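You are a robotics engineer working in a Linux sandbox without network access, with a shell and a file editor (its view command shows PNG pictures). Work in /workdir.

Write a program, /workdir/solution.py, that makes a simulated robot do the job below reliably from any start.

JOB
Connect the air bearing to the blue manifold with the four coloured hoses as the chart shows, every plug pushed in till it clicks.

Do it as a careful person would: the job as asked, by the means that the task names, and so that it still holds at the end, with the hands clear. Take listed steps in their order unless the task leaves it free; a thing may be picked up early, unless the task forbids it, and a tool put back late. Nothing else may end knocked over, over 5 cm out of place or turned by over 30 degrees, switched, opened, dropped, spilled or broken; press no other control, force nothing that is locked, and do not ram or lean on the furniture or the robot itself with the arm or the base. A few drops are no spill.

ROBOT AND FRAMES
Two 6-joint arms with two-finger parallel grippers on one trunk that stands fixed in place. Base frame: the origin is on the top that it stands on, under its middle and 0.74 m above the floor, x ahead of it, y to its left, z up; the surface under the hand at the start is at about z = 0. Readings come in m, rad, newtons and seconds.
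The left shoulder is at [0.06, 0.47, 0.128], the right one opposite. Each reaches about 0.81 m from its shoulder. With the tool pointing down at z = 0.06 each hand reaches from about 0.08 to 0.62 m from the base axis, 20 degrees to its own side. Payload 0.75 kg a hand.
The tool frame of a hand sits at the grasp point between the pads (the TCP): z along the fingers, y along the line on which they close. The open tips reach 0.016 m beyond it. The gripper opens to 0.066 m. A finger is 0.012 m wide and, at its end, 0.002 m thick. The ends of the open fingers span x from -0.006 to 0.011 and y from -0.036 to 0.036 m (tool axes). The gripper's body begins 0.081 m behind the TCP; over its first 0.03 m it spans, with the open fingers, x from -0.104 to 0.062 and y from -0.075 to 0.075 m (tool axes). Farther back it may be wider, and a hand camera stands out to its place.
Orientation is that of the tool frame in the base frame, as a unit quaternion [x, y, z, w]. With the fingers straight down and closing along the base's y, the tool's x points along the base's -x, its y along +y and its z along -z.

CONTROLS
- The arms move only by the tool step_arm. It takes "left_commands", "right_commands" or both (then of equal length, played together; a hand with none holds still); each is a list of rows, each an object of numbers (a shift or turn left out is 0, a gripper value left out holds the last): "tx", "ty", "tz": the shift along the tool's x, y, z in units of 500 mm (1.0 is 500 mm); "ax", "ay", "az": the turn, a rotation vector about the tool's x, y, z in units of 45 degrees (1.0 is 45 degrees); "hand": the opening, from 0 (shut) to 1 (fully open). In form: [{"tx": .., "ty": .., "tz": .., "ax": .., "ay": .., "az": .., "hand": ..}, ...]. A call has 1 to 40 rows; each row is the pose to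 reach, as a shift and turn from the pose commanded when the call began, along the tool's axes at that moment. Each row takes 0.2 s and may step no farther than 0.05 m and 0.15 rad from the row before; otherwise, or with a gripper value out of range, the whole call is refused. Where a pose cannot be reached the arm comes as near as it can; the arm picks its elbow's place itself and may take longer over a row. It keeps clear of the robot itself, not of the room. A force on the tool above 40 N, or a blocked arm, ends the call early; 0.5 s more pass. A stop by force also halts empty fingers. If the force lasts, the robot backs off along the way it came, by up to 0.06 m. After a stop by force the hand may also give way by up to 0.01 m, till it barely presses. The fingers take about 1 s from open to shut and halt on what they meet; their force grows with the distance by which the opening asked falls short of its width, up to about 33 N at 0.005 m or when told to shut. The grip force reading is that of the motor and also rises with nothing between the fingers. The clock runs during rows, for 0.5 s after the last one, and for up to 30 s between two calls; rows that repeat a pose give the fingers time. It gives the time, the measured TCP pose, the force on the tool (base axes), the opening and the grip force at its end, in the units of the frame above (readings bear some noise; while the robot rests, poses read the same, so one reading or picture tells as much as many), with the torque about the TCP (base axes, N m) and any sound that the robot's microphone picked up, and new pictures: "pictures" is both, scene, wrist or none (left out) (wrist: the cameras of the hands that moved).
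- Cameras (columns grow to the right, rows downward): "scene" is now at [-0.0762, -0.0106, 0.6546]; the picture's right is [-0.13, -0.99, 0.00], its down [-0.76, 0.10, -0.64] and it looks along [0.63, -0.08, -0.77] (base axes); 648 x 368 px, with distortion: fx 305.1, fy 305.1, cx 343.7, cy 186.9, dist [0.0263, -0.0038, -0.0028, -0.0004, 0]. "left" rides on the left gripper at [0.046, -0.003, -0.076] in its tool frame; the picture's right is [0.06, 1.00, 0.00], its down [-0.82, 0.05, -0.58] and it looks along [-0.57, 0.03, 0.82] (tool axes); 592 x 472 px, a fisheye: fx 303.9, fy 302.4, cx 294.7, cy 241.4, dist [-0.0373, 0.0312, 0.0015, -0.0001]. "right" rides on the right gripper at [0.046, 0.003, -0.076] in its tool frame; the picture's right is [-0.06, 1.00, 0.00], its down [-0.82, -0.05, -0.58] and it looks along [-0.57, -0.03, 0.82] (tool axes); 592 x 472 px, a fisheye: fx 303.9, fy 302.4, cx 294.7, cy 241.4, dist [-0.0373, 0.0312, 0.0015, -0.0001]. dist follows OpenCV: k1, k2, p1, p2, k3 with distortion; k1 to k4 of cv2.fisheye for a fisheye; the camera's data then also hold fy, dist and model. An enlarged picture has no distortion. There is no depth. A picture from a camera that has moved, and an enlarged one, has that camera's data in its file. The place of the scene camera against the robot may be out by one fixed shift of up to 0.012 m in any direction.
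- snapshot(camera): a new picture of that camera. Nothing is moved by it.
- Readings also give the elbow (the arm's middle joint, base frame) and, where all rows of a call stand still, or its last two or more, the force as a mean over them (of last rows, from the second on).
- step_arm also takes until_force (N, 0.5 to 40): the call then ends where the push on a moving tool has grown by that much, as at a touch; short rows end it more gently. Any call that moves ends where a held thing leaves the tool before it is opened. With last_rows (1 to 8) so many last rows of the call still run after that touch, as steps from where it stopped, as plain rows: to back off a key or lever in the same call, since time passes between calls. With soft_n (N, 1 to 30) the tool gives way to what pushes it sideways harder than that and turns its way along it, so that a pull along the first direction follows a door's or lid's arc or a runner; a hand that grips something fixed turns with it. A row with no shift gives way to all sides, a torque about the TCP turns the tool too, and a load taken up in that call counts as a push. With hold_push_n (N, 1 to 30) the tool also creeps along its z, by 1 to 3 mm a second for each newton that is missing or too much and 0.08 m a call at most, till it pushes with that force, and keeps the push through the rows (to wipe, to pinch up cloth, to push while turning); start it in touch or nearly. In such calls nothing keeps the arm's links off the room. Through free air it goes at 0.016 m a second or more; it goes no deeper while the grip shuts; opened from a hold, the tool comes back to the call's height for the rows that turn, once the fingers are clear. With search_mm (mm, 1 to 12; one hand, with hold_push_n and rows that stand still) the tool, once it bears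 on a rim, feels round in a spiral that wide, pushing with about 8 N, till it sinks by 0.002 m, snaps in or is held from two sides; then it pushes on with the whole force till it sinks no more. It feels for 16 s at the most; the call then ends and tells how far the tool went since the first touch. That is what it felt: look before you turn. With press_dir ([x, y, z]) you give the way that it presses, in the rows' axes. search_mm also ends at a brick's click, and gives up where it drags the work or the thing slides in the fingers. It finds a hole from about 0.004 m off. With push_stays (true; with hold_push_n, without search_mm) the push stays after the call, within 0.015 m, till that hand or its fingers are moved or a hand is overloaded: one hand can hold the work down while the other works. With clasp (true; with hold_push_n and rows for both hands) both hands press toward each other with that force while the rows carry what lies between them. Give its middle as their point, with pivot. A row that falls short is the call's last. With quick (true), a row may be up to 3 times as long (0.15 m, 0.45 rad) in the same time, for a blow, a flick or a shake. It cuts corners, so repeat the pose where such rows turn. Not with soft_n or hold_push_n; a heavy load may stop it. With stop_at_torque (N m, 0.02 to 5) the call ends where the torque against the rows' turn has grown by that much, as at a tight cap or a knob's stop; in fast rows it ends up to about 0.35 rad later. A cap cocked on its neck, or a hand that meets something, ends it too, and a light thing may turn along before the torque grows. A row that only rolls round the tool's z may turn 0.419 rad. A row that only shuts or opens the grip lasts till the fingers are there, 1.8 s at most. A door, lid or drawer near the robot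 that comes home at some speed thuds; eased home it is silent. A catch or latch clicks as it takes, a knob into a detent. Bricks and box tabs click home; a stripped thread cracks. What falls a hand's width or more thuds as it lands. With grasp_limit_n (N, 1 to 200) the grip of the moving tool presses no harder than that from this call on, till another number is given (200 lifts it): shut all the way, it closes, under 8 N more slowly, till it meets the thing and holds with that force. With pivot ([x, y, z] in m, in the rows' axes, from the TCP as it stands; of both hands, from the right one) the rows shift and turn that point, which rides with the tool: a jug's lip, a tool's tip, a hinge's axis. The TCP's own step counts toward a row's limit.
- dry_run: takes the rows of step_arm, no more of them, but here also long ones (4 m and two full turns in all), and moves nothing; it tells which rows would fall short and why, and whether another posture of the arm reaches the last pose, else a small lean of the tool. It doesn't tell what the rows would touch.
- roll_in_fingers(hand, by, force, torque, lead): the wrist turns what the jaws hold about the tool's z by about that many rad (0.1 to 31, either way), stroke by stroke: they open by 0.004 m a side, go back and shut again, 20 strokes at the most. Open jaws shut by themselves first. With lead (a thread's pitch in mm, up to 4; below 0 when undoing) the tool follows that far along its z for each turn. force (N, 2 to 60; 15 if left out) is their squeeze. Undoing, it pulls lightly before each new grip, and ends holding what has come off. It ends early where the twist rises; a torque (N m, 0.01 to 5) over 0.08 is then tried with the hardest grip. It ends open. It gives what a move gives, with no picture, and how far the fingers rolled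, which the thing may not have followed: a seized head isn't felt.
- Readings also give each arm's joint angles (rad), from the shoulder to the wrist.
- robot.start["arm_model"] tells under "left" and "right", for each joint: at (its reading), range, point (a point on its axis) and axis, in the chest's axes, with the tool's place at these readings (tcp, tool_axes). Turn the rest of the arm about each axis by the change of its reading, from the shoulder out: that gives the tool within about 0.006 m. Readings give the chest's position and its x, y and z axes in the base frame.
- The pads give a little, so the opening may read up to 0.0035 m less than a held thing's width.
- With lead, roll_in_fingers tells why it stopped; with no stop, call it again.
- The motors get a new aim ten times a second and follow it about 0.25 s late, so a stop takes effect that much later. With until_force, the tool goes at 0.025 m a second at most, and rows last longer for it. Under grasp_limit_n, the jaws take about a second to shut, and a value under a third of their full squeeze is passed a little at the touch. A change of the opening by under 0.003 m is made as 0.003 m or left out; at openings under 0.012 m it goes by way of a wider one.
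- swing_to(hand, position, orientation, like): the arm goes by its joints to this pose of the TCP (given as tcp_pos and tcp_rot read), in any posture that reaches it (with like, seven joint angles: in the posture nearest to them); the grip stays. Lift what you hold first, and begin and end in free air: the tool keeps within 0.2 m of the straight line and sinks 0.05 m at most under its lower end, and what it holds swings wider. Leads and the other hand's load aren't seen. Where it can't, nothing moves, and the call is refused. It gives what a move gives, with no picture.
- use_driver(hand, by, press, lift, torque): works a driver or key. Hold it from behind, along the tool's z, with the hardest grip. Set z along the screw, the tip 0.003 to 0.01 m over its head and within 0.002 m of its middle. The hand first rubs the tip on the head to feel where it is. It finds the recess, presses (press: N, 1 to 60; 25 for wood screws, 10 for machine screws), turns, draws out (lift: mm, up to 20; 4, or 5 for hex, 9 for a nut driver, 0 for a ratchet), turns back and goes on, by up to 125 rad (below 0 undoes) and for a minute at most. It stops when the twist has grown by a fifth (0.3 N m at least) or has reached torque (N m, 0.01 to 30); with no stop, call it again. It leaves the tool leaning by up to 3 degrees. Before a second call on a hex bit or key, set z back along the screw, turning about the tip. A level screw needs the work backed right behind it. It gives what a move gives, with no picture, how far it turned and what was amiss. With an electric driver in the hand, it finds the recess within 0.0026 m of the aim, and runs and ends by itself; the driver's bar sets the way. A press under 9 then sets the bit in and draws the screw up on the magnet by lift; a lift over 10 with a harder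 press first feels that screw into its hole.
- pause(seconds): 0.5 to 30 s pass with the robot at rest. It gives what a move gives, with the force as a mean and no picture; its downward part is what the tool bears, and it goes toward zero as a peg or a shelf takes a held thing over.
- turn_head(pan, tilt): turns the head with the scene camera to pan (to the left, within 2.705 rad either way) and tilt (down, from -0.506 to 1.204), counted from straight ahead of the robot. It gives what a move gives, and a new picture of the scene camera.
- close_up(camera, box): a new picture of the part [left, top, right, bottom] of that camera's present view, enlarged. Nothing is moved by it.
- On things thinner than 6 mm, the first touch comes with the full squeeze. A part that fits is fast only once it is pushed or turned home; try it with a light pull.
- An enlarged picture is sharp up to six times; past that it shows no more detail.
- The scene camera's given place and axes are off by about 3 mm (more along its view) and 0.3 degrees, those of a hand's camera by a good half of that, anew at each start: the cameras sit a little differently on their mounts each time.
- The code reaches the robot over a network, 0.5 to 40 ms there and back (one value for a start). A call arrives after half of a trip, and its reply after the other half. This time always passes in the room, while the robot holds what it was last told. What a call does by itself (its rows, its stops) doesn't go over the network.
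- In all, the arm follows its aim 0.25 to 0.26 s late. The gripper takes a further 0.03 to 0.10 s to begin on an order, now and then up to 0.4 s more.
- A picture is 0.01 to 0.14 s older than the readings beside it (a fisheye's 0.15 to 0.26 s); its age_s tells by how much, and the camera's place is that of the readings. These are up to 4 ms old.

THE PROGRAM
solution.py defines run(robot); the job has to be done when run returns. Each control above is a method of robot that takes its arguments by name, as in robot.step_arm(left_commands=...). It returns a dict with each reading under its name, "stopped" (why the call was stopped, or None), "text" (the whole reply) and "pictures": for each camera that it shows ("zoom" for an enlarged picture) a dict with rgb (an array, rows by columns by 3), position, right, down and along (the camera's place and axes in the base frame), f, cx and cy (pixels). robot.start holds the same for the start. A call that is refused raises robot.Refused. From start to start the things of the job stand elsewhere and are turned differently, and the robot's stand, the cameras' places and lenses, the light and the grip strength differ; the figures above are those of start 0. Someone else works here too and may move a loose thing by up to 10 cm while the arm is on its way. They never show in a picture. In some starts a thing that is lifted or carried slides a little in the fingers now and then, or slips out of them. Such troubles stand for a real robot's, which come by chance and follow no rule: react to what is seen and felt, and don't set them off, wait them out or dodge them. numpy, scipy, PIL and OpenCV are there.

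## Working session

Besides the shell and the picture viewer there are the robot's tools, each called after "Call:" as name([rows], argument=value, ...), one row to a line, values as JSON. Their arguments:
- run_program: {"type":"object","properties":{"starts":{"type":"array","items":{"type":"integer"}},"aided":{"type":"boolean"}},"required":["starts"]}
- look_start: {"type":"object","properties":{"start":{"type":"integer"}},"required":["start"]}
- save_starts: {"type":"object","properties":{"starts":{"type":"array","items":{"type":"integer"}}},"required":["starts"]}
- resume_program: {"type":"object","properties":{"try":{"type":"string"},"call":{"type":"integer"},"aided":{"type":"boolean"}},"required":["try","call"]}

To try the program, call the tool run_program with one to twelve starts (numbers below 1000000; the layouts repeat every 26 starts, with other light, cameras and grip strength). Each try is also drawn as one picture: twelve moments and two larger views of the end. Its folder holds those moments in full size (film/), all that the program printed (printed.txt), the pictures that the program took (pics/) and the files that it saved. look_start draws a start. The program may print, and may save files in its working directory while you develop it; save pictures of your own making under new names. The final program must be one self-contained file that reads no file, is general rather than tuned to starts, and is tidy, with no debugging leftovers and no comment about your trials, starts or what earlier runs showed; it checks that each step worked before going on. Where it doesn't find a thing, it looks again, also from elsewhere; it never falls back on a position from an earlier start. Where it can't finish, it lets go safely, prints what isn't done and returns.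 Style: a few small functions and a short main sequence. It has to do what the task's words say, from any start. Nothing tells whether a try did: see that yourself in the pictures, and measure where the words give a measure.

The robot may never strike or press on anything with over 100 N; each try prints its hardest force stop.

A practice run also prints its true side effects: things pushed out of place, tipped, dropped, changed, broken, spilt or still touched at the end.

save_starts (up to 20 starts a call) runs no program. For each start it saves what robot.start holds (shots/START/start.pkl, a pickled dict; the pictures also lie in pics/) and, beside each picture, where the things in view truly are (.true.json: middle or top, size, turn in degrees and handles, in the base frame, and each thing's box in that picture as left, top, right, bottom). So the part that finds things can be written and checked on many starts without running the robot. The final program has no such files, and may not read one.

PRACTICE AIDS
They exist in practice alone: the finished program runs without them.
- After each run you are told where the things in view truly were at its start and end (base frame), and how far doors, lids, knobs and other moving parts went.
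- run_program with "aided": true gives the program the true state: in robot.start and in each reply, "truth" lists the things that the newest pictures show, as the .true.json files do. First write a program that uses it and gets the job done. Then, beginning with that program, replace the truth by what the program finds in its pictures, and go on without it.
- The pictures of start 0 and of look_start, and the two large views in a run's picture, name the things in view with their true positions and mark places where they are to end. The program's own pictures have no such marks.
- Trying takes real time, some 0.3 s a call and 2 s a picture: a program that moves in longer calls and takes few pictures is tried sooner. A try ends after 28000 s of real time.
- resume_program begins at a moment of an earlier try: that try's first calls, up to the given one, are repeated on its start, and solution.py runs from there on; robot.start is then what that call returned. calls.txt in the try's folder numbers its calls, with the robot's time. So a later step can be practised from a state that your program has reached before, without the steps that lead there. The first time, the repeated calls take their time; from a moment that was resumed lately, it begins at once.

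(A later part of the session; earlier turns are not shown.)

```bash
cd /workdir && for s in 2 3 4 5 6 7; do echo "######## $s"; python3 plog.py 028_start$s | grep -v "held:" | cut -c1-330 | grep -v "out of reach" | awk '!(/Trying again: the .* plug is not where/)' ; done | tail -n +20 | head -170 | cut -c1-260
```

```text
t=312.0 Trying again: the fingers missed the red plug.
t=324.1 Trying again: the fingers missed the red plug.
t=336.3 Trying again: the fingers missed the red plug.
t=336.3 Starting over: the red hose does not go in.
===== yellow t=351.8
 l t=407.6 E(-3,2,-0): (-6,0,7|-0,2|7,4) (-1,-1,10|0,1|6,4) (-2,-2,7|-0,-0|6,5) (0,-0,-2|-0,-2|7,4) F4 (-0,-1,-3|-0,-2|7,4) F5 (-0,-1,-5|0,-2|7,3) F5 (-0,-1,-6|0,-0|7,3) F8 (-0,-1,-6|0,0|7,4) F7 (-0,-1,-9|-0,-1|7,4)
 r t=419.2 E(-3,-7,3): (-15,-0,4|3,-3|7,2) (-4,-4,6|-2,-1|6,2) (-1,1,6|-0,-1|7,2) (-0,0,-3|2,-1|8,4) F5 (-0,0,-4|1,-1|7,4) F10 (-0,0,-6|0,-1|7,4) F8 (0,-1,-9|0,-2|7,3)
 l t=430.9 E(-3,2,-0): (-0,-1,-10|-0,-2|6,3) F8 (-0,-1,-11|-0,-1|6,3) F9 (-0,-1,-11|0,-0|6,3) F14 (-0,-0,-11|-0,0|6,3) F16 (-0,-1,-12|-1,-1|7,3) F17 (-0,-1,-12|-1,-1|7,2) SNAP F16 F2
 r t=441.2 E(-5,-6,3): (0,-1,-10|1,-1|8,3) F11 (0,0,-10|0,2|7,3) F13 (-0,-0,-12|0,1|7,2) SNAP F11 F1
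===== blue t=453.9
 l t=509.1 E(-3,2,-0): (-5,1,7|0,2|7,2) (0,-0,10|0,0|7,4) (0,-1,7|0,-0|7,4) (0,-1,-2|-0,-2|7,2) F3 (-0,-1,-3|1,-4|8,2) F4 (-0,-1,-5|0,-0|7,2) F6 (-0,-1,-5|1,-1|7,2) F6 (-0,-1,-6|0,-1|8,2) F6 (-0,-0,-9|1,-2|7,2)
 r t=521.0 E(-3,-5,-2): (-18,-5,9|-3,-1|7,0) (-5,0,8|-1,-1|7,1) (0,2,7|0,-3|7,1) (-0,3,5|0,-2|7,0)
t=535.7 Trying again: the blue plug does not enter its socket.
 l t=557.1 E(-3,2,-0): (-4,2,8|0,3|7,2) (1,-0,9|-0,0|7,3) (-1,-1,6|-0,-0|7,3) (-0,-1,-3|1,-3|7,1) F4 (-0,-1,-4|0,-0|7,2) F3 (-0,-1,-5|0,-1|7,2) F7 (-0,-1,-5|0,-1|7,2) F7 (-0,-1,-6|1,-0|7,2) F5 (-0,-2,-10|1,-3|7,2)
 r t=570.0 E(6,-2,-2): (6,0,37|-3,6|7,0) (5,16,29|3,4|4,0) (2,19,21|3,-2|4,0)
t=572.6  >> step_arm ['stopped in row 8 (right hand): the force on the tool passed its limit at 40 N (the readings are from after the stop); the commanded pose is now the measure
t=572.6 Trying again: a move was stopped (stopped in row 8 (right hand): the force on the tool passed its limit at 40 N (the readings are from after the stop); the commanded pose
t=572.6  >> step_arm ['stopped in row 6 (left hand): the force on the tool passed its limit at 40 N (the readings are from after the stop); the commanded pose is now the measured
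t=572.6 Starting over: a move was stopped (stopped in row 6 (left hand): the force on the tool passed its limit at 40 N (the readings are from after the stop); the commanded pose
===== blue t=591.9
 l t=638.9 E(-3,2,-0): (-7,1,5|-0,3|6,3) (-2,-1,8|-1,1|6,3) (-1,-3,9|-0,-1|6,4) (-0,-1,-2|-0,-2|8,2) F3 (-0,-1,-4|0,-2|8,2) F4 (-0,-1,-4|0,-0|8,2) F6 (-0,-1,-5|0,-1|8,2) F6 (-0,-1,-6|0,-1|8,2) F8 (-0,-1,-6|0,0|7,2) F6 (-1,-3,-10|-1,-2|8,1)
 r t=652.8 E(-5,-5,4): (-13,3,2|4,-4|7,4) (-4,-3,5|-1,1|7,2) (-0,1,7|-0,-1|8,5) (0,-0,-3|0,0|6,3) F5 (-0,-0,-4|-0,1|7,3) F8 (0,0,-5|0,1|8,3) F5 (-0,-0,-8|0,-0|7,3)
 l t=664.7 E(-3,2,0): (-0,-2,-10|-0,-4|7,2) F9 (0,-1,-10|0,-1|7,2) F12 (-0,-0,-11|0,0|7,1) F14 (-0,-1,-12|-1,2|7,2) F16 (-0,-1,-12|-0,-0|6,2) F18 (-0,-1,-12|-0,-1|6,2) SNAP F17 F0
 r t=675.0 E(-5,-5,3): (0,0,-10|0,1|8,3) F7 (0,1,-10|1,2|8,3) F9 (-0,0,-11|-0,-0|8,3) F15 (-0,1,-11|0,0|8,2) F15 (-0,0,-12|0,-0|7,3) F20 (-0,0,-12|0,-0|8,2) SNAP F19 F-0
===== red t=692.5
t=697.0 Starting over: the red plug is not where it was expected.
===== green t=703.2
 l t=758.6 E(-3,2,-0): (-5,3,8|-0,2|8,4) (-0,-2,10|0,-0|7,4) (0,-0,7|-0,-0|7,4) (0,-2,-2|-0,-3|7,4) F3 (-0,-2,-4|0,-2|8,4) F4 (-0,-1,-5|0,0|8,4) F8 (-0,-2,-5|-0,-1|7,3) F7 (-0,-2,-6|-1,1|8,3) F6 (-0,-1,-8|0,0|8,3)
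 r t=770.0 E(-4,-6,4): (-11,0,6|4,-2|6,1) (-8,0,2|1,-2|6,1) (-2,-2,5|-1,2|7,1) (4,1,0|2,1|6,1)
t=784.1 Trying again: the green plug does not enter its socket.
t=784.1  >> step_arm ['stopped in row 4 (left hand): the force on the tool passed its limit at 40 N (the readings are from after the stop); the commanded pose is now the measured
t=784.1 Starting over: a move was stopped (stopped in row 4 (left hand): the force on the tool passed its limit at 40 N (the readings are from after the stop); the commanded pose
t=784.1  >> step_arm ['stopped in row 4 (left hand): the force on the tool passed its limit at 40 N (the readings are from after the stop); the commanded pose is now the measured
t=784.1 Giving up: a move was stopped (stopped in row 4 (left hand): the force on the tool passed its limit at 40 N (the readings are from after the stop); the commanded pose is 
t=784.1 Not connected: red, green
######## 3

===== red t=2.6
 l t=58.6 E(1,0,2): (-2,-2,23|-2,-1|5,5) (0,1,10|0,-0|6,4) (-0,-0,5|-0,0|7,3) (0,-1,-2|-1,1|6,2) F6 (0,-1,-4|-1,-0|7,2) F7 (0,-1,-5|-0,1|7,3) F7 (0,-0,-8|-0,1|7,2) F9 (0,-0,-10|1,0|8,2)
 r t=70.0 E(-1,-4,4): (-10,2,10|3,-2|6,2) (-2,-3,7|0,-0|6,2) (-1,2,5|-1,-0|6,2) (-0,-0,-3|0,-2|7,3) F6 (-0,0,-4|1,-0|7,3) F8 (-0,0,-5|0,1|6,3) F5 (-0,1,-9|-0,2|8,2)
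 l t=83.0 E(1,-0,2): (0,-0,-10|0,-1|7,2) F10 (0,-0,-11|0,-0|7,2) F13 (0,-0,-11|0,-1|7,2) F17 (0,-1,-12|-0,-1|7,2) SNAP F14 F2
 r t=90.2 E(-1,-5,4): (-0,2,-10|-0,4|6,2) F8 (-0,2,-11|-0,3|7,2) F12 (-0,1,-11|1,-1|7,2) F15 (-0,2,-11|1,1|7,2) F16 (0,1,-12|1,-1|7,2) F19 (0,1,-12|1,-1|7,2) F20 (0,1,-12|1,0|7,1) SNAP F19 F1
===== yellow t=109.8
 l t=164.2 E(1,0,2): (-4,-5,22|-2,-0|6,4) (0,-1,11|0,0|6,3) (-0,-0,6|0,-0|6,2) (-0,-1,-3|0,-2|7,2) F5 (-0,-0,-4|0,-0|7,2) F8 (-0,-1,-6|0,-0|6,2) F7 (0,0,-9|0,1|6,2)
 r t=175.7 E(-2,-5,4): (-9,-1,12|3,-2|6,5) (-3,-1,6|0,-0|6,4) (-2,1,6|-0,-0|7,5) (-0,1,-3|-0,2|7,4) F4 (-0,0,-4|-0,0|8,4) F8 (-0,2,-5|0,2|8,3) F3 (-0,0,-8|0,-1|7,3) F8 (-0,1,-10|0,0|6,3)
 l t=189.7 E(1,-0,2): (0,-0,-10|0,0|5,2) F10 (0,0,-10|0,1|6,2) F13 (-0,0,-11|0,0|7,2) F15 (0,0,-11|0,-1|7,2) F16 (-0,0,-12|-0,-0|8,2) F21 (0,-0,-12|0,-1|8,2) SNAP F19 F-0
 r t=199.9 E(-2,-5,4): (-0,1,-10|0,1|7,2) F8 (-0,1,-11|-0,0|6,2) F14 (-0,2,-11|-0,2|6,2) SNAP F8 F-0
===== blue t=212.9
 l t=270.6 E(1,0,2): (-3,-4,21|-2,-1|5,4) (-0,0,11|-0,0|7,3) (0,0,6|-0,-0|7,3) (-0,-1,-2|-0,-1|6,2) F5 (-0,-1,-4|-0,-1|8,2) F8 (0,-1,-5|-1,0|8,2) F8 (0,-0,-6|-0,0|7,1) F7 (0,-1,-9|0,0|6,1)
 r t=281.2 E(-2,-4,4): (-11,1,9|3,-2|6,3) (-2,-2,8|0,2|6,2) (0,-2,6|-0,-5|5,2) (-0,3,-1|-0,-0|6,2) F15 (-0,0,-0|0,-3|6,2) F15 (-0,1,-1|0,-2|6,2) F17 (-0,1,-1|0,-1|6,2) F20 (-0,1,-1|-0,0|6,2)
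t=299.8 Trying again: the blue plug does not enter its socket.
t=299.8  >> step_arm ['stopped in row 4 (left hand): the force on the tool passed its limit at 40 N (the readings are from after the stop); the commanded pose is now the measured
t=299.8 Starting over: a move was stopped (stopped in row 4 (left hand): the force on the tool passed its limit at 40 N (the readings are from after the stop); the commanded pose
t=299.8  >> step_arm ['stopped in row 4 (left hand): the force on the tool passed its limit at 40 N (the readings are from after the stop); the commanded pose is now the measured
t=299.8 Giving up: a move was stopped (stopped in row 4 (left hand): the force on the tool passed its limit at 40 N (the readings are from after the stop); the commanded pose is 
t=299.8 Not connected: blue, green
######## 4

===== red t=2.3
t=55.5 Starting over: the red hose does not go in.
===== red t=67.4
 l t=115.4 E(0,-4,-1): (-6,-0,20|1,-0|5,4) (-4,2,5|-1,1|7,2) (-0,-1,6|0,-1|6,2) (0,-1,-2|-0,-1|7,2) F5 (0,-1,-3|-1,1|6,2) F7 (0,-0,-5|-0,1|7,2) F7 (0,-1,-6|0,1|7,2) F6 (-0,-0,-9|0,1|6,2)
 r t=127.4 E(-1,-5,3): (-7,-1,8|6,-1|8,2) (-0,-3,5|-0,-2|7,2) (-2,3,9|-0,-1|7,5) (-1,-1,-2|-0,1|8,3) F3 (-0,-0,-2|0,0|8,3) F5 (-0,-0,-3|0,0|9,3) F6 (-0,-0,-3|0,0|8,3) F7 (0,-1,-3|0,-0|7,4) F8 (0,-0,-5|0,0|8,3) F7 (0,0,-8|-0,3|8,3)
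 l t=140.7 E(-1,-3,-1): (0,-0,-9|0,-1|7,2) F11 (0,0,-10|0,-0|8,2) F14 (0,-0,-11|-0,-1|7,2) F16 (-0,-0,-12|-0,-1|7,2) SNAP F15 F-6
 r t=147.5 E(-3,-5,3): (0,0,-9|0,3|7,2) F8 (0,0,-10|-0,1|7,2) F11 (-0,1,-11|-0,2|7,2) F12 (-0,1,-12|0,1|8,2) F15 (-0,1,-12|0,1|7,2) F17 (-0,1,-12|0,0|7,2) SNAP F17 F1
===== yellow t=165.1
 l t=227.0 E(-0,-4,-1): (-7,-0,17|-2,2|6,3) (-0,1,10|0,0|5,2) (0,-1,5|-0,0|6,2) (0,0,2|-0,1|6,2) F2 (1,-0,2|0,-0|6,2) F4 (1,-0,0|0,-0|6,2) F4 (-1,-1,-2|0,-3|6,2) F4 (-0,-0,-5|-0,0|7,2) F7 (0,-0,-5|-0,0|7,2) F10 (0,-1,-6|0,0|8,2) F8 (-0,0,-9|0,2|6,2)
 r t=246.7 E(-3,-6,4): (-12,-2,9|3,-3|7,5) (-0,-3,8|0,-1|8,5) (-1,2,8|-0,1|8,5) (0,1,-3|0,1|8,4) F5 (-0,0,-4|0,1|8,4) F6 (-0,1,-5|0,3|8,4) F5 (-0,0,-9|1,2|8,3)
 l t=261.2 E(-1,-3,-1): (-0,3,-10|-0,7|6,2) F9 (0,0,-10|2,-2|6,2) F15 (0,-1,-10|-0,-4|6,2) F15 (-0,-0,-12|-0,-0|6,2) F18 (-0,0,-12|-0,0|6,2) SNAP F19 F-6
 r t=269.9 E(-3,-5,4): (0,1,-9|1,2|8,3) F7 (-0,1,-10|0,1|8,3) F10 (-0,1,-11|0,1|8,3) F11 (-0,-0,-11|0,-1|7,3) F15 (-0,0,-12|1,-1|7,3) F16 (-0,1,-12|1,-0|8,3) F19 (-0,0,-12|1,-0|8,3) SNAP F17 F-0
===== blue t=288.3
 l t=352.2 E(0,-4,-1): (-4,-2,18|2,0|6,3) (-4,1,6|-0,-0|6,2) (-1,0,5|-0,-1|7,2) (-0,-0,-3|0,-2|7,2) F4 (0,-1,-4|-0,-1|7,2) F6 (0,-1,-5|0,-1|7,2) F5 (0,-1,-6|0,-0|7,1) F6 (0,-1,-9|1,-1|7,1)
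 r t=367.0 E(-2,-6,4): (-8,-0,7|6,-1|7,2) (-0,-4,6|0,-1|7,2) (0,0,7|-0,-2|7,4) (-1,3,-0|-0,1|7,4) F8 (-0,2,-0|0,-1|8,4) F11 (-0,2,-0|0,-2|8,4) F12 (-0,1,-0|0,-3|8,4) F9 (0,-2,-5|2,-1|8,3) F11 (0,-3,-6|1,-1|8,3) F10 (0,-5,-7|-0,0|5,3)
t=386.7 Trying again: the blue plug does not enter its socket.
t=386.7  >> step_arm ['stopped in row 4 (left hand): the force on the tool passed its limit at 44 N (the readings are from after the stop); the commanded pose is now the measured
t=386.7 Starting over: a move was stopped (stopped in row 4 (left hand): the force on the tool passed its limit at 44 N (the readings are from after the stop); the commanded pose
t=386.7  >> step_arm ['stopped in row 4 (left hand): the force on the tool passed its limit at 40 N (the readings are from after the stop); the commanded pose is now the measured
t=386.7 Giving up: a move was stopped (stopped in row 4 (left hand): the force on the tool passed its limit at 40 N (the readings are from after the stop); the commanded pose is 
t=386.7 Not connected: blue, green
######## 5

===== red t=2.5
 l t=54.8 E(2,-1,1): (2,0,27|-1,-3|6,5) (-2,1,8|-1,0|6,3) (2,-0,6|0,0|6,3) (-1,-1,-2|-0,-1|7,3) F2 (0,-1,-4|-0,-2|7,3) F4 (0,-1,-5|0,-1|7,3) F3 (-0,-1,-9|-0,-1|6,2)
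 r t=64.0 E(-0,-1,1): (-6,-2,18|1,-0|8,5) (-1,-2,7|-0,-0|8,4) (-0,-1,6|-0,-1|7,4) (-0,-1,-5|0,-4|7,3) F8 (0,-1,-5|1,-2|7,3) F10 (-0,-1,-6|0,-1|8,3) F7 (-0,-1,-8|1,1|8,3)
 l t=77.9 E(2,-1,1): (0,-1,-10|-0,-1|7,2) F10 (0,-1,-10|-0,-0|7,2) F13 (0,-0,-11|-1,1|7,2) F17 (0,-1,-12|-0,1|7,2) F18 (0,-1,-12|0,0|7,2) SNAP F15 F-1
 r t=86.1 E(1,-1,0): (-0,0,-9|0,3|8,2) F12 (0,-0,-9|0,3|7,2) F14 (-0,-1,-11|1,2|7,2) F16 (0,-1,-11|0,0|8,2) F19 (-0,0,-12|-0,1|7,2) SNAP F16 F3
===== yellow t=103.7
 l t=153.9 E(3,-0,1): (1,-1,28|-1,-3|5,4) (0,2,8|-1,1|6,3) (2,0,6|1,0|6,3) (-0,-2,-2|-0,-2|6,2) F5 (-0,-1,-4|-0,-2|6,2) F5 (-0,-1,-6|-0,1|7,2) F5 (-0,-0,-8|0,2|6,2) F7 (0,-1,-10|0,-0|6,2)
 r t=164.4 E(-0,-0,1): (-4,-2,18|1,-0|7,5) (-2,-2,8|-0,0|8,5) (-0,0,5|-0,-0|7,4) (0,-0,-4|1,-2|6,4) F5 (0,-0,-5|1,-0|7,4) F5 (0,-0,-8|0,-0|7,3)
 l t=180.2 E(2,-1,1): (0,-0,-10|-0,-0|6,2) F10 (0,-1,-11|-1,0|6,2) F13 (-0,-0,-12|-2,1|6,2) F16 (-0,-0,-12|-1,1|7,2) SNAP F14 F-3
 r t=187.1 E(0,-0,1): (0,-1,-9|0,0|7,3) F9 (0,-1,-10|0,0|7,3) F12 (0,-0,-11|-0,1|8,2) F12 (0,-0,-11|-0,1|8,3) SNAP F9 F1
===== blue t=201.7
 l t=251.8 E(2,-1,1): (2,1,27|-1,-3|6,3) (0,1,9|-0,-0|6,2) (1,1,5|-0,0|7,2) (0,-1,-3|0,-1|7,2) F5 (-0,-1,-5|0,-1|7,2) F4 (-0,0,-9|2,-1|6,1)
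 r t=261.2 E(-0,-1,1): (-6,-1,18|0,0|7,4) (-2,-2,8|-0,-0|8,4) (0,1,8|0,1|8,4) (0,-2,-5|-1,-5|7,3) F4 (0,0,-6|1,6|6,2) F8 (0,1,-10|-1,1|7,3)
 l t=274.4 E(3,-2,1): (0,-0,-10|2,-2|6,1) F8 (-0,-1,-10|-0,-1|6,1) F12 (-0,-1,-11|0,-0|6,1) F19 (-0,-0,-11|0,-0|6,1) F20 (0,-1,-11|1,-0|6,1) F20 (0,3,-11|1,8|6,1) SNAP F15 F-1
 r t=284.4 E(0,-0,1): (0,-0,-10|-1,-0|8,3) F11 (0,-0,-10|-1,-1|7,2) F12 (0,-1,-11|-0,-1|8,2) F16 (0,-0,-11|0,-0|8,2) F20 (0,-1,-12|0,-0|8,2) SNAP F16 F0
===== green t=301.5
 l t=353.8 E(2,-1,1): (1,-1,25|-1,-2|6,3) (1,2,8|-0,0|7,2) (1,1,6|0,2|7,2) (4,-2,-0|2,-3|7,2)
t=367.2 Trying again: the green plug does not enter its socket.
 l t=387.0 E(2,-1,1): (1,1,26|-1,-2|5,3) (2,0,9|-1,0|7,2) (-0,-1,6|-0,-2|6,2) (-0,-1,-3|-1,-2|6,2) F4 (-0,-1,-4|-1,-2|6,1) F6 (-0,-1,-5|-1,0|7,2) F4 (-0,-0,-8|-1,2|6,1)
 r t=403.4 E(-0,-1,1): (-8,0,17|-0,0|7,4) (-1,-2,8|-0,-1|8,2) (-1,0,6|-0,-0|8,2) (-0,0,-4|-1,0|6,1) F8 (0,-1,-5|-0,-3|8,2) F6 (0,-1,-8|0,-1|8,1)
 l t=415.4 E(0,-0,2): (-0,-0,-9|-0,2|6,1) F7 (0,-0,-11|1,0|7,1) F12 (0,-1,-11|0,-1|6,1) F17 (0,-0,-12|-0,0|6,1) F18 (-0,-0,-12|-1,1|7,1) SNAP F16 F1
 r t=423.6 E(0,-0,1): (0,-1,-9|0,-0|8,1) F9 (0,-1,-9|-0,1|7,1) F10 (0,-0,-10|-0,2|8,1) F12 (0,-0,-11|0,1|7,1) F15 (0,0,-11|0,1|7,1) SNAP F16 F-1
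######## 6

===== red t=2.5
 l t=55.7 E(1,1,-1): (6,1,22|1,-2|6,6) (0,1,10|0,0|6,4) (1,1,6|-0,-1|7,4) (0,-1,-3|-0,-0|7,3) F7 (0,-1,-4|-1,-0|8,2) F4 (0,-0,-7|0,0|7,2) F6 (0,-0,-9|0,0|8,2)
 r t=68.1 E(-1,2,1): (1,-3,11|1,-1|6,5) (0,-0,11|0,-0|6,5) (0,2,8|0,1|6,5) (-0,-1,-3|-0,-1|6,3) F5 (-0,-2,-3|-0,-2|6,3) F8 (-0,-0,-5|1,-0|6,3) F10 (-0,-1,-6|0,1|6,2) F8 (-0,-1,-6|0,1|7,3) F9 (0,0,-9|1,4|5,2)
 l t=80.8 E(1,0,-1): (0,-0,-10|-0,0|7,2) F10 (0,-1,-10|-0,-0|8,2) F14 (0,-0,-11|-1,1|7,2) F16 (0,-0,-11|-0,1|8,2) F18 (0,-0,-12|-0,1|8,2) SNAP F17 F0
 r t=89.0 E(-1,2,1): (-0,2,-9|1,6|6,2) F12 (-0,2,-11|1,1|5,2) F14 (-0,1,-12|0,-1|6,2) F18 (-0,1,-12|-0,-0|6,3) F19 (-0,2,-12|0,0|7,2) F23 (0,1,-12|1,-1|6,3) F25 (-0,1,-12|-0,-1|6,2) SNAP F20 F1
===== yellow t=108.1
 l t=161.8 E(1,1,-1): (12,4,22|6,0|7,5) (-2,2,6|-0,0|6,4) (-0,0,6|-0,0|6,3) (0,-1,-3|-0,0|6,3) F5 (-0,-1,-4|-0,0|8,2) F9 (0,-1,-5|0,0|7,2) F7 (-0,-0,-8|0,0|6,2)
 r t=173.7 E(-1,2,1): (-1,-4,12|-2,-3|6,4) (3,-1,12|0,-0|6,4) (1,-2,6|-0,-3|6,4) (-1,1,-1|-0,0|6,3) F4 (-1,1,-1|-0,0|6,3) F7 (-1,1,-1|-0,-2|6,3) F7 (-0,-1,-4|1,-1|6,3) F8 (-0,-1,-5|-0,0|6,2) F7 (-0,-1,-7|-0,0|6,2) F8 (-0,-1,-9|0,0|7,2)
 l t=192.6 E(1,0,-1): (0,1,-10|0,2|7,2) F10 (0,0,-10|1,-0|7,2) F11 (0,-0,-11|-0,-1|7,2) F14 (0,-1,-11|-0,-1|7,2) F16 (0,-1,-12|0,-1|7,2) F19 (0,-0,-12|0,-0|7,2) SNAP F20 F-1
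 r t=202.3 E(-2,1,0): (-0,-1,-9|0,0|7,2) F15 (-0,-1,-9|0,0|6,2) F14 (-0,-2,-11|-0,-2|6,2) F17 (-0,-1,-11|0,0|7,2) F20 (-0,-0,-12|0,0|7,2) SNAP F19 F0
===== blue t=218.7
 l t=270.3 E(1,1,-1): (9,3,22|1,-1|7,4) (-1,-1,10|0,-0|6,3) (-2,-2,6|-0,-2|6,3) (-0,-0,-2|-0,-1|8,2) F3 (0,-1,-3|0,-1|8,2) F6 (0,-1,-4|0,-0|7,2) F7 (0,-1,-5|0,0|8,2) F10 (0,-1,-6|0,-0|8,2) F8 (0,-1,-9|0,-0|8,2)
 r t=280.6 E(-1,2,1): (1,-2,12|1,-0|6,4) (-1,-4,8|0,-1|7,4) (-1,-0,6|-0,-0|6,4) (-0,-2,-3|-0,-3|6,3) F7 (-0,-3,-4|0,-1|6,2) F8 (-0,-3,-5|0,-1|7,2) F10 (-0,-3,-5|0,-0|7,2) F10 (-0,-3,-6|0,0|6,2) F11 (-1,-5,-8|-0,-0|5,2)
t=295.1 Trying again: the blue plug does not enter its socket.
t=295.1  >> step_arm ['stopped in row 4 (right hand): the force on the tool passed its limit at 40 N (the readings are from after the stop); the commanded pose is now the measure
t=295.1 Starting over: a move was stopped (stopped in row 4 (right hand): the force on the tool passed its limit at 40 N (the readings are from after the stop); the commanded pos
t=295.1  >> step_arm ['stopped in row 4 (right hand): the force on the tool passed its limit at 40 N (the readings are from after the stop); the commanded pose is now the measure
t=295.1 Giving up: a move was stopped (stopped in row 4 (right hand): the force on the tool passed its limit at 40 N (the readings are from after the stop); the commanded pose is
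t=295.1 Not connected: blue, green
######## 7

===== red t=1.9
 l t=52.0 E(1,-1,2): (-2,-10,23|-1,-1|6,5) (-1,-1,9|-0,0|6,4) (2,0,6|0,-0|6,3) (-0,-1,-3|0,-2|7,3) F6 (-0,-0,-4|0,1|6,2) F10 (0,-1,-5|0,0|7,2) F8 (-0,-1,-6|0,-1|6,2) F8 (0,-1,-9|1,-3|6,2)
 r t=63.1 E(-1,-1,4): (2,-8,16|2,-2|7,6) (-0,-0,11|0,0|6,5) (-0,2,7|-0,1|6,5) (0,-2,-3|-0,-3|5,3) F8 (0,-1,-4|0,-1|7,3) F7 (-0,-2,-5|0,-1|6,3) F10 (-0,-1,-5|0,0|7,3) F9 (0,-1,-8|0,1|7,3)
 l t=76.7 E(1,-1,2): (0,-1,-10|1,-1|8,2) F8 (-0,-0,-10|0,-0|8,2) F12 (-0,-0,-11|0,-0|7,2) F15 (0,-0,-12|0,1|6,2) F17 (-0,-0,-12|0,0|7,2) F19 (-0,-0,-12|0,1|7,2) SNAP F17 F-1
 r t=86.5 E(-1,-1,4): (0,-1,-9|0,1|7,2) F12 (0,-1,-9|0,1|6,3) F16 (0,-0,-10|-1,1|6,3) F18 (0,-1,-12|0,-2|6,2) F22 (0,0,-12|1,1|7,2) SNAP F21 F-1
===== yellow t=103.0
 l t=154.4 E(1,-1,2): (-0,-9,24|-1,0|5,3) (1,-1,11|0,1|6,3) (-1,-1,6|0,0|5,2) (0,-1,-3|-0,-1|7,2) F6 (0,-1,-5|0,-0|7,2) F7 (-0,-1,-6|-0,-1|7,2) F5 (-0,-0,-8|1,1|6,2)
 r t=163.8 E(-0,-1,4): (2,-9,15|3,-0|6,4) (-1,-4,8|0,-2|7,4) (1,5,10|0,2|6,5) (0,-1,-4|-1,-2|6,3) F7 (0,-1,-4|-1,-2|5,3) F10 (0,-2,-5|0,-1|6,2) F6 (-0,-1,-9|0,1|6,3)
 l t=180.6 E(0,-1,2): (0,-0,-10|1,1|6,2) F8 (-0,-0,-10|0,0|7,2) F11 (-0,-0,-10|0,-1|6,2) F9 (0,-1,-10|0,-1|7,2) F13 (0,-0,-11|0,-1|6,2) F16 (0,-0,-12|1,-0|7,2) SNAP F16 F0
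 r t=190.3 E(-1,-2,3): (-0,-1,-9|0,2|7,2) F12 (-0,-1,-9|-0,1|7,2) F15 (-0,-0,-11|-0,1|6,2) F18 (0,-1,-12|-0,0|6,2) SNAP F16 F0
===== blue t=204.6
 l t=254.5 E(1,-1,2): (0,-10,24|-1,-2|5,4) (0,-1,11|0,1|6,2) (-2,-1,6|0,0|6,2) (-0,-0,-4|-0,-1|7,1) F7 (-0,0,-5|0,1|6,2) F8 (-0,-1,-6|0,-2|6,1) F6 (-0,-1,-9|0,-2|5,1)
 r t=266.0 E(-1,-1,4): (0,-8,16|3,-0|7,4) (0,-2,8|0,0|6,3) (1,-0,6|-0,-0|7,4) (0,-2,-4|0,-4|6,3) F10 (0,-2,-6|1,-2|6,2) F7 (0,-2,-9|1,0|6,2)
 l t=277.6 E(1,-1,2): (0,1,-10|0,2|5,1) F9 (0,0,-10|-0,-1|5,1) F13 (-0,-0,-11|-0,-2|6,1) F12 (-0,0,-11|0,0|7,1) F17 (-0,2,-12|-0,6|6,2) F14 (0,-1,-12|1,-2|5,1) F17 (0,-0,-12|0,-2|5,1) SNAP F16 F1
 r t=288.7 E(-0,-2,4): (0,-2,-9|0,1|6,2) F10 (0,-1,-9|0,1|6,2) F15 (-0,-1,-9|-0,1|6,2) F15 (-0,0,-11|0,3|6,2) SNAP F15 F2
===== green t=302.6
 l t=351.6 E(1,-1,2): (-3,-11,23|-2,-1|5,3) (1,-2,11|-0,0|5,2) (0,0,6|0,-0|6,2) (0,-1,-4|0,-1|6,2) F4 (0,-1,-4|-0,-2|6,2) F5 (0,-1,-5|0,-1|6,2) F8 (0,-2,-6|0,-2|7,1) F6 (0,-1,-10|1,-0|7,1)
 r t=362.9 E(-1,-2,4): (2,-10,14|4,-1|6,3) (-0,-3,8|-0,-0|6,3) (-0,1,6|-0,0|7,3) (-0,-1,-4|-0,-1|8,1) F8 (0,-2,-4|-0,0|7,1) F8 (0,-1,-5|-0,1|6,1) F9 (0,-1,-9|1,1|6,1)
 l t=375.2 E(2,-1,1): (0,-1,-10|0,1|6,1) F13 (0,-1,-10|-1,-0|6,1) F16 (-0,-0,-11|-1,1|6,1) F15 (0,-1,-12|0,1|7,1) F18 (-0,-1,-12|0,0|6,1) SNAP F15 F-2
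 r t=383.8 E(-0,-2,3): (-0,0,-9|0,2|6,1) F9 (-0,-0,-11|0,0|7,1) F18 (-0,-0,-11|1,-1|5,1) F21 (0,-0,-11|1,-1|7,1) F22 (0,0,-12|2,0|6,1) SNAP F24 F1
```

View /workdir/runs/028_start5/film.png

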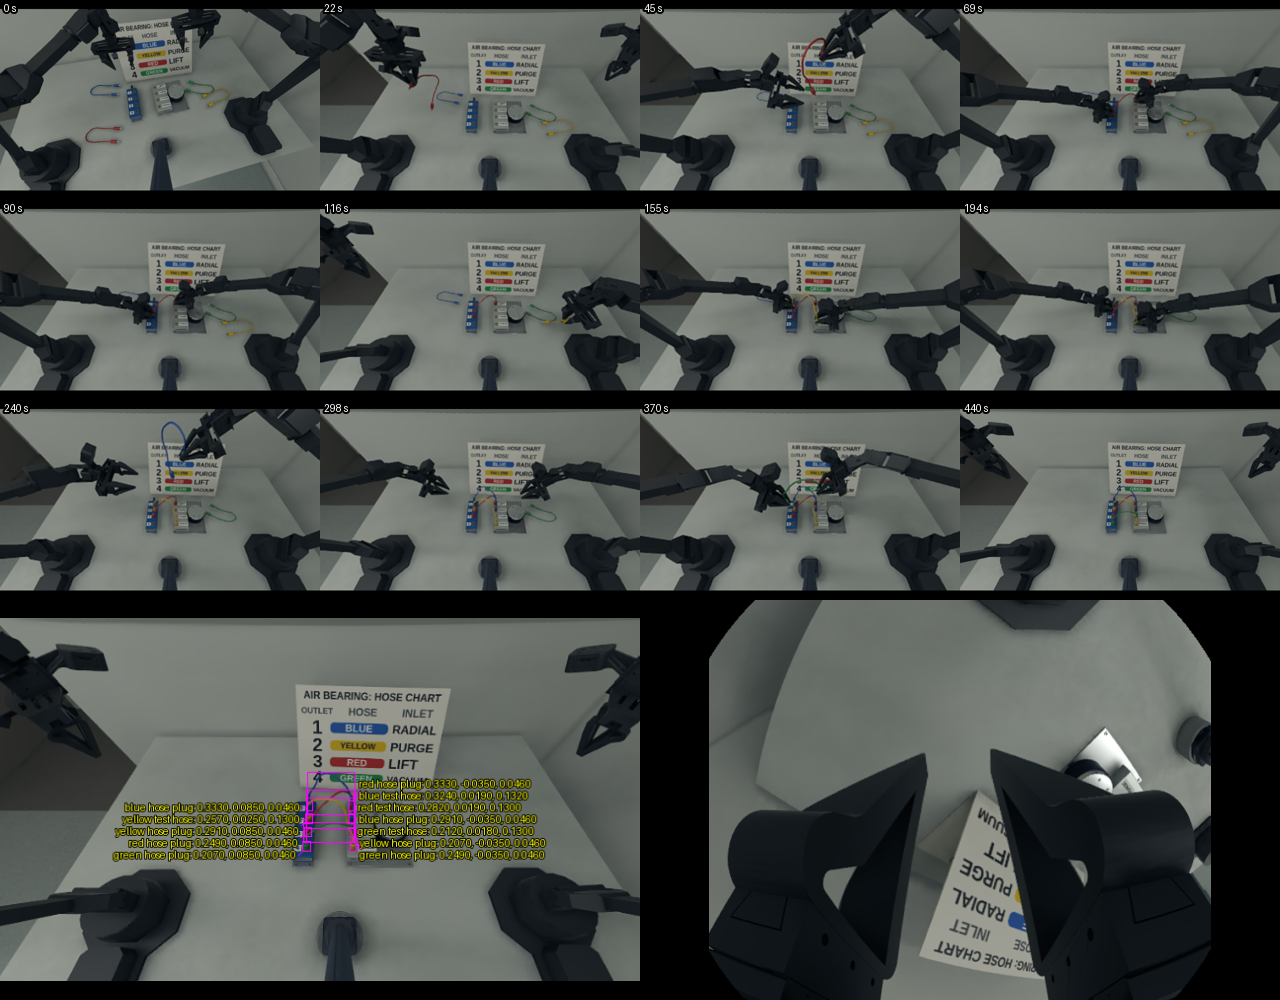

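```bash
cd /workdir && ls shots shots/3 survey/3 2>/dev/null | head -60; cat runs/028_start3/pics/028_right.json; echo; cat runs/028_start3/pics/029_zoom.json; echo; sed -n 1,12p runs/028_start3/calls.txt | cut -c1-200; grep -n "look" runs/028_start3/log.txt | sed -n 1,60p | cut -c1-170; cat runs/028_start3/printed.txt | tail -30 | cut -c1-250
```

```text
shots:
0
1
10
11
12
13
14
15
16
17
18
19
2
20
21
22
23
24
25
3
4
5
6
7
8
9

shots/3:
pics
start.pkl

survey/3:
000_left.json
000_left.png
000_right.json
000_right.png
000_scene.json
000_scene.png
002_scene.json
002_scene.png
003_zoom.json
003_zoom.png
004_zoom.json
004_zoom.png
005_zoom.json
005_zoom.png
006_zoom.json
006_zoom.png
{"position": [0.2449, -0.2192, 0.2558], "right": [-0.9992, 0.0066, 0.0416], "down": [0.0357, -0.3905, 0.9199], "along": [0.0224, 0.9206, 0.3899], "f": 303.9, "cx": 294.7, "cy": 241.4, "fy": 302.4, "dist": [-0.0373, 0.0312, 0.0015, -0.0001], "model": "fisheye", "age_s": 0.192}
{"position": [0.2444, 0.1262, 0.4125], "right": [0.9985, 0.0317, -0.0462], "down": [0.0398, 0.1795, 0.983], "along": [0.0394, -0.9833, 0.1779], "f": 466.8, "cx": 295.1, "cy": 425.1, "age_s": 0.218}
1 2.6 s step_arm
2 3.7 s turn_head
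3 3.8 s close_up
4 4.0 s close_up
5 4.1 s close_up
6 4.8 s close_up
7 8.3 s step_arm
8 11.4 s step_arm
9 11.4 s snapshot
10 12.9 s step_arm
11 12.9 s snapshot
12 13.9 s step_arm
73:    look left off [-2.  -2.3 23.3] tilt [-1.6 -1.1] q [0.54 0.53] E [0.7 0.2 1.9] lean 49 p [ 5.7 -0.7  3.8]
76:    look left off [0.4 0.9 9.9] tilt [ 0.  -0.2] q [0.59 0.39] E [0.7 0.1 1.8] lean 49 p [ 6.  -0.8  4. ]
79:    look left off [-0.2 -0.3  4.9] tilt [-0.   0.4] q [0.69 0.33] E [0.6 0.  1.8] lean 50 p [ 5.5 -0.8  4. ]
85:    look left off [ 0.4 -1.3 -2.2] tilt [-1.2  1. ] q [0.64 0.25] E [ 0.4 -0.2  1.7] lean 51 p [ 5.5 -0.6  4.1]
89:    look left off [ 0.1 -1.  -4.3] tilt [-0.6 -0.4] q [0.68 0.23] E [1.  0.3 1.6] lean 51 p [ 5.4 -0.3  4.5]
93:    look left off [ 0.1 -0.6 -5.3] tilt [-0.3  0.8] q [0.7  0.27] E [ 0.6 -0.3  1.6] lean 51 p [ 5.4 -0.6  4.7]
97:    look left off [ 0.  -0.4 -7.8] tilt [-0.1  0.9] q [0.7  0.21] E [ 0.7 -0.2  1.6] lean 52 p [ 5.5 -0.4  4.3]
101:    look left off [ 0.  -0.4 -9.8] tilt [0.7 0.3] q [0.76 0.23] E [ 0.5 -0.5  1.5] lean 52 p [ 5.4 -0.6  4.3]
103:    look right off [-10.4   1.5  10.1] tilt [ 3.3 -1.8] q [0.59 0.22] E [-0.9 -4.5  3.8] lean 49 p [7.6 1.  4.6]
106:    look right off [-1.9 -3.3  7. ] tilt [ 0.5 -0.2] q [0.64 0.21] E [-0.6 -4.   3.9] lean 49 p [7.5 1.2 4.8]
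109:    look right off [-0.8  1.8  5.3] tilt [-0.7 -0. ] q [0.63 0.24] E [-1.3 -4.5  3.7] lean 49 p [7.4 1.2 4.5]
117:    look right off [-0.1 -0.4 -3. ] tilt [ 0.5 -1.5] q [0.7 0.3] E [-2.5 -4.2  3.9] lean 50 p [7.4 1.2 4.4]
121:    look right off [-0.   0.1 -3.9] tilt [ 0.6 -0.2] q [0.73 0.31] E [-2.6 -4.1  3.9] lean 49 p [7.2 1.2 4.9]
125:    look right off [-0.1  0.1 -4.9] tilt [0.1 0.8] q [0.65 0.29] E [-2.3 -4.1  3.8] lean 49 p [7.5 1.3 4.5]
129:    look right off [-0.1  1.1 -8.7] tilt [-0.   1.6] q [0.75 0.23] E [-2.3 -4.6  3.5] lean 48 p [7.4 1.2 4.7]
131:    look left off [  0.2  -0.4 -10. ] tilt [ 0.3 -0.6] q [0.66 0.24] E [ 0.9 -0.1  1.7] lean 52 p [ 5.4 -0.7  4.4]
135:    look left off [  0.1  -0.3 -10.6] tilt [ 0.1 -0.2] q [0.7  0.18] E [ 0.6 -0.4  1.5] lean 52 p [ 5.4 -0.6  4.1]
139:    look left off [  0.1  -0.4 -11.1] tilt [ 0.2 -0.8] q [0.73 0.21] E [ 1.1 -0.3  1.5] lean 52 p [ 5.6 -0.4  4.4]
143:    look left off [  0.2  -0.7 -11.6] tilt [-0.5 -0.8] q [0.73 0.23] E [ 0.8 -0.2  1.6] lean 52 p [ 5.3 -0.6  4.3]
150:    look right off [-0.1  1.9 -9.6] tilt [-0.1  4.2] q [0.65 0.19] E [-1.3 -5.1  3.5] lean 46 p [7.4 1.1 4.1]
154:    look right off [ -0.2   2.5 -10.7] tilt [-0.3  2.7] q [0.71 0.15] E [-1.2 -5.1  3.5] lean 45 p [7.7 1.4 4.1]
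158:    look right off [ -0.    0.8 -11.1] tilt [ 0.6 -1.4] q [0.68 0.21] E [-2.3 -4.1  4.1] lean 46 p [7.4 1.2 4.2]
162:    look right off [ -0.    1.6 -11.4] tilt [0.7 0.7] q [0.66 0.2 ] E [-2.6 -4.3  3.9] lean 45 p [7.6 1.3 4.5]
166:    look right off [  0.1   0.8 -11.7] tilt [ 0.7 -0.8] q [0.68 0.18] E [-2.5 -4.2  4. ] lean 47 p [7.7 1.3 4.4]
170:    look right off [  0.1   1.1 -12. ] tilt [ 1.1 -0.8] q [0.68 0.17] E [-2.3 -4.3  4. ] lean 48 p [7.4 1.1 4.5]
174:    look right off [  0.2   1.3 -12.2] tilt [1.  0.1] q [0.68 0.13] E [-2.1 -4.3  3.9] lean 48 p [7.1 1.4 4.4]
257:    look left off [-4.4 -5.2 21.5] tilt [-2.4 -0.4] q [0.56 0.37] E [0.7 0.  1.9] lean 49 p [ 3.6 -0.4  5.3]
260:    look left off [ 0.1 -1.1 10.6] tilt [0.1 0.3] q [0.55 0.27] E [0.7 0.  1.9] lean 49 p [ 3.9 -0.2  5.1]
263:    look left off [-0.5 -0.3  6. ] tilt [ 0.1 -0.1] q [0.57 0.25] E [ 0.8 -0.2  1.7] lean 49 p [4.  0.  5.2]
270:    look left off [-0.  -1.2 -2.8] tilt [ 0.1 -1.7] q [0.72 0.21] E [ 0.2 -0.2  1.7] lean 47 p [ 4.2 -0.2  5.2]
274:    look left off [-0.1 -0.4 -4.5] tilt [ 0.  -0.3] q [0.68 0.21] E [ 0.3 -0.3  1.7] lean 48 p [ 3.8 -0.2  5.4]
278:    look left off [-0.1 -0.6 -5.7] tilt [ 0.1 -0.5] q [0.61 0.22] E [ 0.3 -0.3  1.7] lean 47 p [4.  0.1 5.5]
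282:    look left off [ 0.   0.2 -9.2] tilt [0.3 1.2] q [0.6  0.18] E [ 0.8 -0.1  1.8] lean 49 p [ 3.9 -0.4  5.4]
284:    look right off [-8.7 -1.  12.2] tilt [ 3.1 -1.6] q [0.58 0.49] E [-1.5 -4.9  4.1] lean 50 p [7.2 1.2 4.7]
287:    look right off [-2.9 -1.1  6.3] tilt [ 0.2 -0.5] q [0.65 0.45] E [-1.9 -4.8  4.1] lean 49 p [7.3 1.1 4.7]
290:    look right off [-1.6  0.8  6.1] tilt [-0.3 -0.1] q [0.69 0.46] E [-1.9 -4.9  4. ] lean 49 p [7.3 1.2 4.3]
298:    look right off [-0.5  0.9 -2.8] tilt [-0.2  1.6] q [0.7  0.37] E [-1.9 -5.   4. ] lean 48 p [6.9 1.2 4.3]
302:    look right off [-0.1  0.4 -3.6] tilt [-0.1  0. ] q [0.75 0.37] E [-1.7 -4.9  4. ] lean 49 p [7.1 1.1 4.9]
306:    look right off [-0.   1.6 -4.9] tilt [0.2 1.5] q [0.76 0.34] E [-1.8 -4.9  4.1] lean 47 p [7.2 1.2 5.3]
310:    look right off [-0.1  0.5 -8. ] tilt [ 0.2 -1. ] q [0.66 0.28] E [-1.7 -4.7  4.1] lean 49 p [7.1 1.2 5. ]
314:    look right off [-0.1  0.8 -9.7] tilt [0.2 0.1] q [0.64 0.27] E [-1.8 -4.9  4.1] lean 48 p [7.  1.2 5.1]
316:    look left off [ 0.  -0.  -9.9] tilt [0.4 0.4] q [0.54 0.2 ] E [ 0.7 -0.2  1.8] lean 48 p [ 4.1 -0.1  5.3]
320:    look left off [  0.1   0.3 -10. ] tilt [0.4 1.1] q [0.56 0.23] E [ 0.3 -0.2  1.7] lean 49 p [ 4.  -0.2  5.3]
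324:    look left off [ -0.    0.3 -10.8] tilt [0.1 0.2] q [0.7  0.23] E [ 0.5 -0.2  1.7] lean 49 p [ 3.9 -0.2  5.6]
328:    look left off [  0.    0.1 -11.1] tilt [ 0.3 -0.8] q [0.74 0.21] E [ 0.5 -0.3  1.6] lean 49 p [ 3.9 -0.2  5.6]
332:    look left off [ -0.1   0.1 -11.6] tilt [-0.3 -0.4] q [0.76 0.19] E [ 0.3 -0.2  1.7] lean 49 p [ 3.9 -0.3  5.6]
336:    look left off [  0.   -0.1 -11.9] tilt [ 0.2 -0.8] q [0.77 0.19] E [ 0.5 -0.2  1.6] lean 49 p [ 3.8 -0.2  5.5]
343:    look right off [ -0.1   1.2 -10.1] tilt [0.  0.8] q [0.66 0.25] E [-1.7 -4.9  4. ] lean 47 p [7.1 1.  5.2]
347:    look right off [ -0.2   0.9 -10.7] tilt [-0.2  0.5] q [0.64 0.23] E [-1.7 -4.9  4. ] lean 48 p [7.2 1.  4.8]
351:    look right off [ -0.2   1.6 -11.3] tilt [-0.1  1.8] q [0.61 0.24] E [-1.7 -4.9  4. ] lean 47 p [7.1 1.2 4.6]
444:    look left off [-2.8 -3.8 20.7] tilt [-1.6 -1.4] q [0.5  0.37] E [0.7 0.1 1.9] lean 49 p [ 4.3 -0.6  4.8]
447:    look left off [-0.   0.5 10.9] tilt [-0.3  0.2] q [0.67 0.31] E [ 0.8 -0.1  1.8] lean 50 p [ 4.3 -0.5  4.6]
450:    look left off [0.5 0.1 6.1] tilt [-0.  -0.2] q [0.67 0.26] E [ 0.8 -0.1  1.8] lean 49 p [ 4.2 -0.7  4.5]
455:    look left off [-0.4 -1.1 -2.5] tilt [-0.2 -1.3] q [0.65 0.2 ] E [ 0.7 -0.1  1.9] lean 48 p [ 4.3 -0.4  4.6]
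459:    look left off [-0.1 -0.8 -4. ] tilt [-0.3 -1.1] q [0.75 0.19] E [ 0.8 -0.1  1.9] lean 48 p [ 4.3 -0.6  4.8]
463:    look left off [ 0.1 -0.6 -5.1] tilt [-0.6  0.1] q [0.75 0.17] E [ 1.4 -0.7  1.7] lean 49 p [ 4.  -0.6  4.8]
467:    look left off [ 0.1 -0.2 -5.5] tilt [-0.3  0.5] q [0.7  0.14] E [ 1.4 -0.9  1.6] lean 50 p [ 4.  -0.6  4.7]
471:    look left off [ 0.  -0.8 -9.3] tilt [0.  0.3] q [0.63 0.12] E [0.8 0.1 1.9] lean 49 p [ 4.5 -0.4  4.3]
473:    look right off [-10.6   1.2   9.2] tilt [ 2.9 -2.4] q [0.6  0.26] E [-2.1 -4.4  4.2] lean 48 p [2.5 1.2 2.6]
476:    look right off [-2.4 -2.1  8.2] tilt [0.1 1.7] q [0.62 0.17] E [-0.3 -4.5  4.3] lean 48 p [2.4 1.2 2.4]
t=34 Trying again: the red plug is not where it was expected.
t=240 Trying again: the blue plug is not where it was expected.
t=243 Trying again: the blue plug is not where it was expected.
t=300 Trying again: the blue plug does not enter its socket.
t=301 Starting over: a move was stopped (stopped in row 4 (left hand): the force on the tool passed its limit at 40 N (the readings are from after the stop); the commanded pose is now the measured one).
t=302 Giving up: a move was stopped (stopped in row 4 (left hand): the force on the tool passed its limit at 40 N (the readings are from after the stop); the commanded pose is now the measured one).
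t=302 Not connected: blue, green
```

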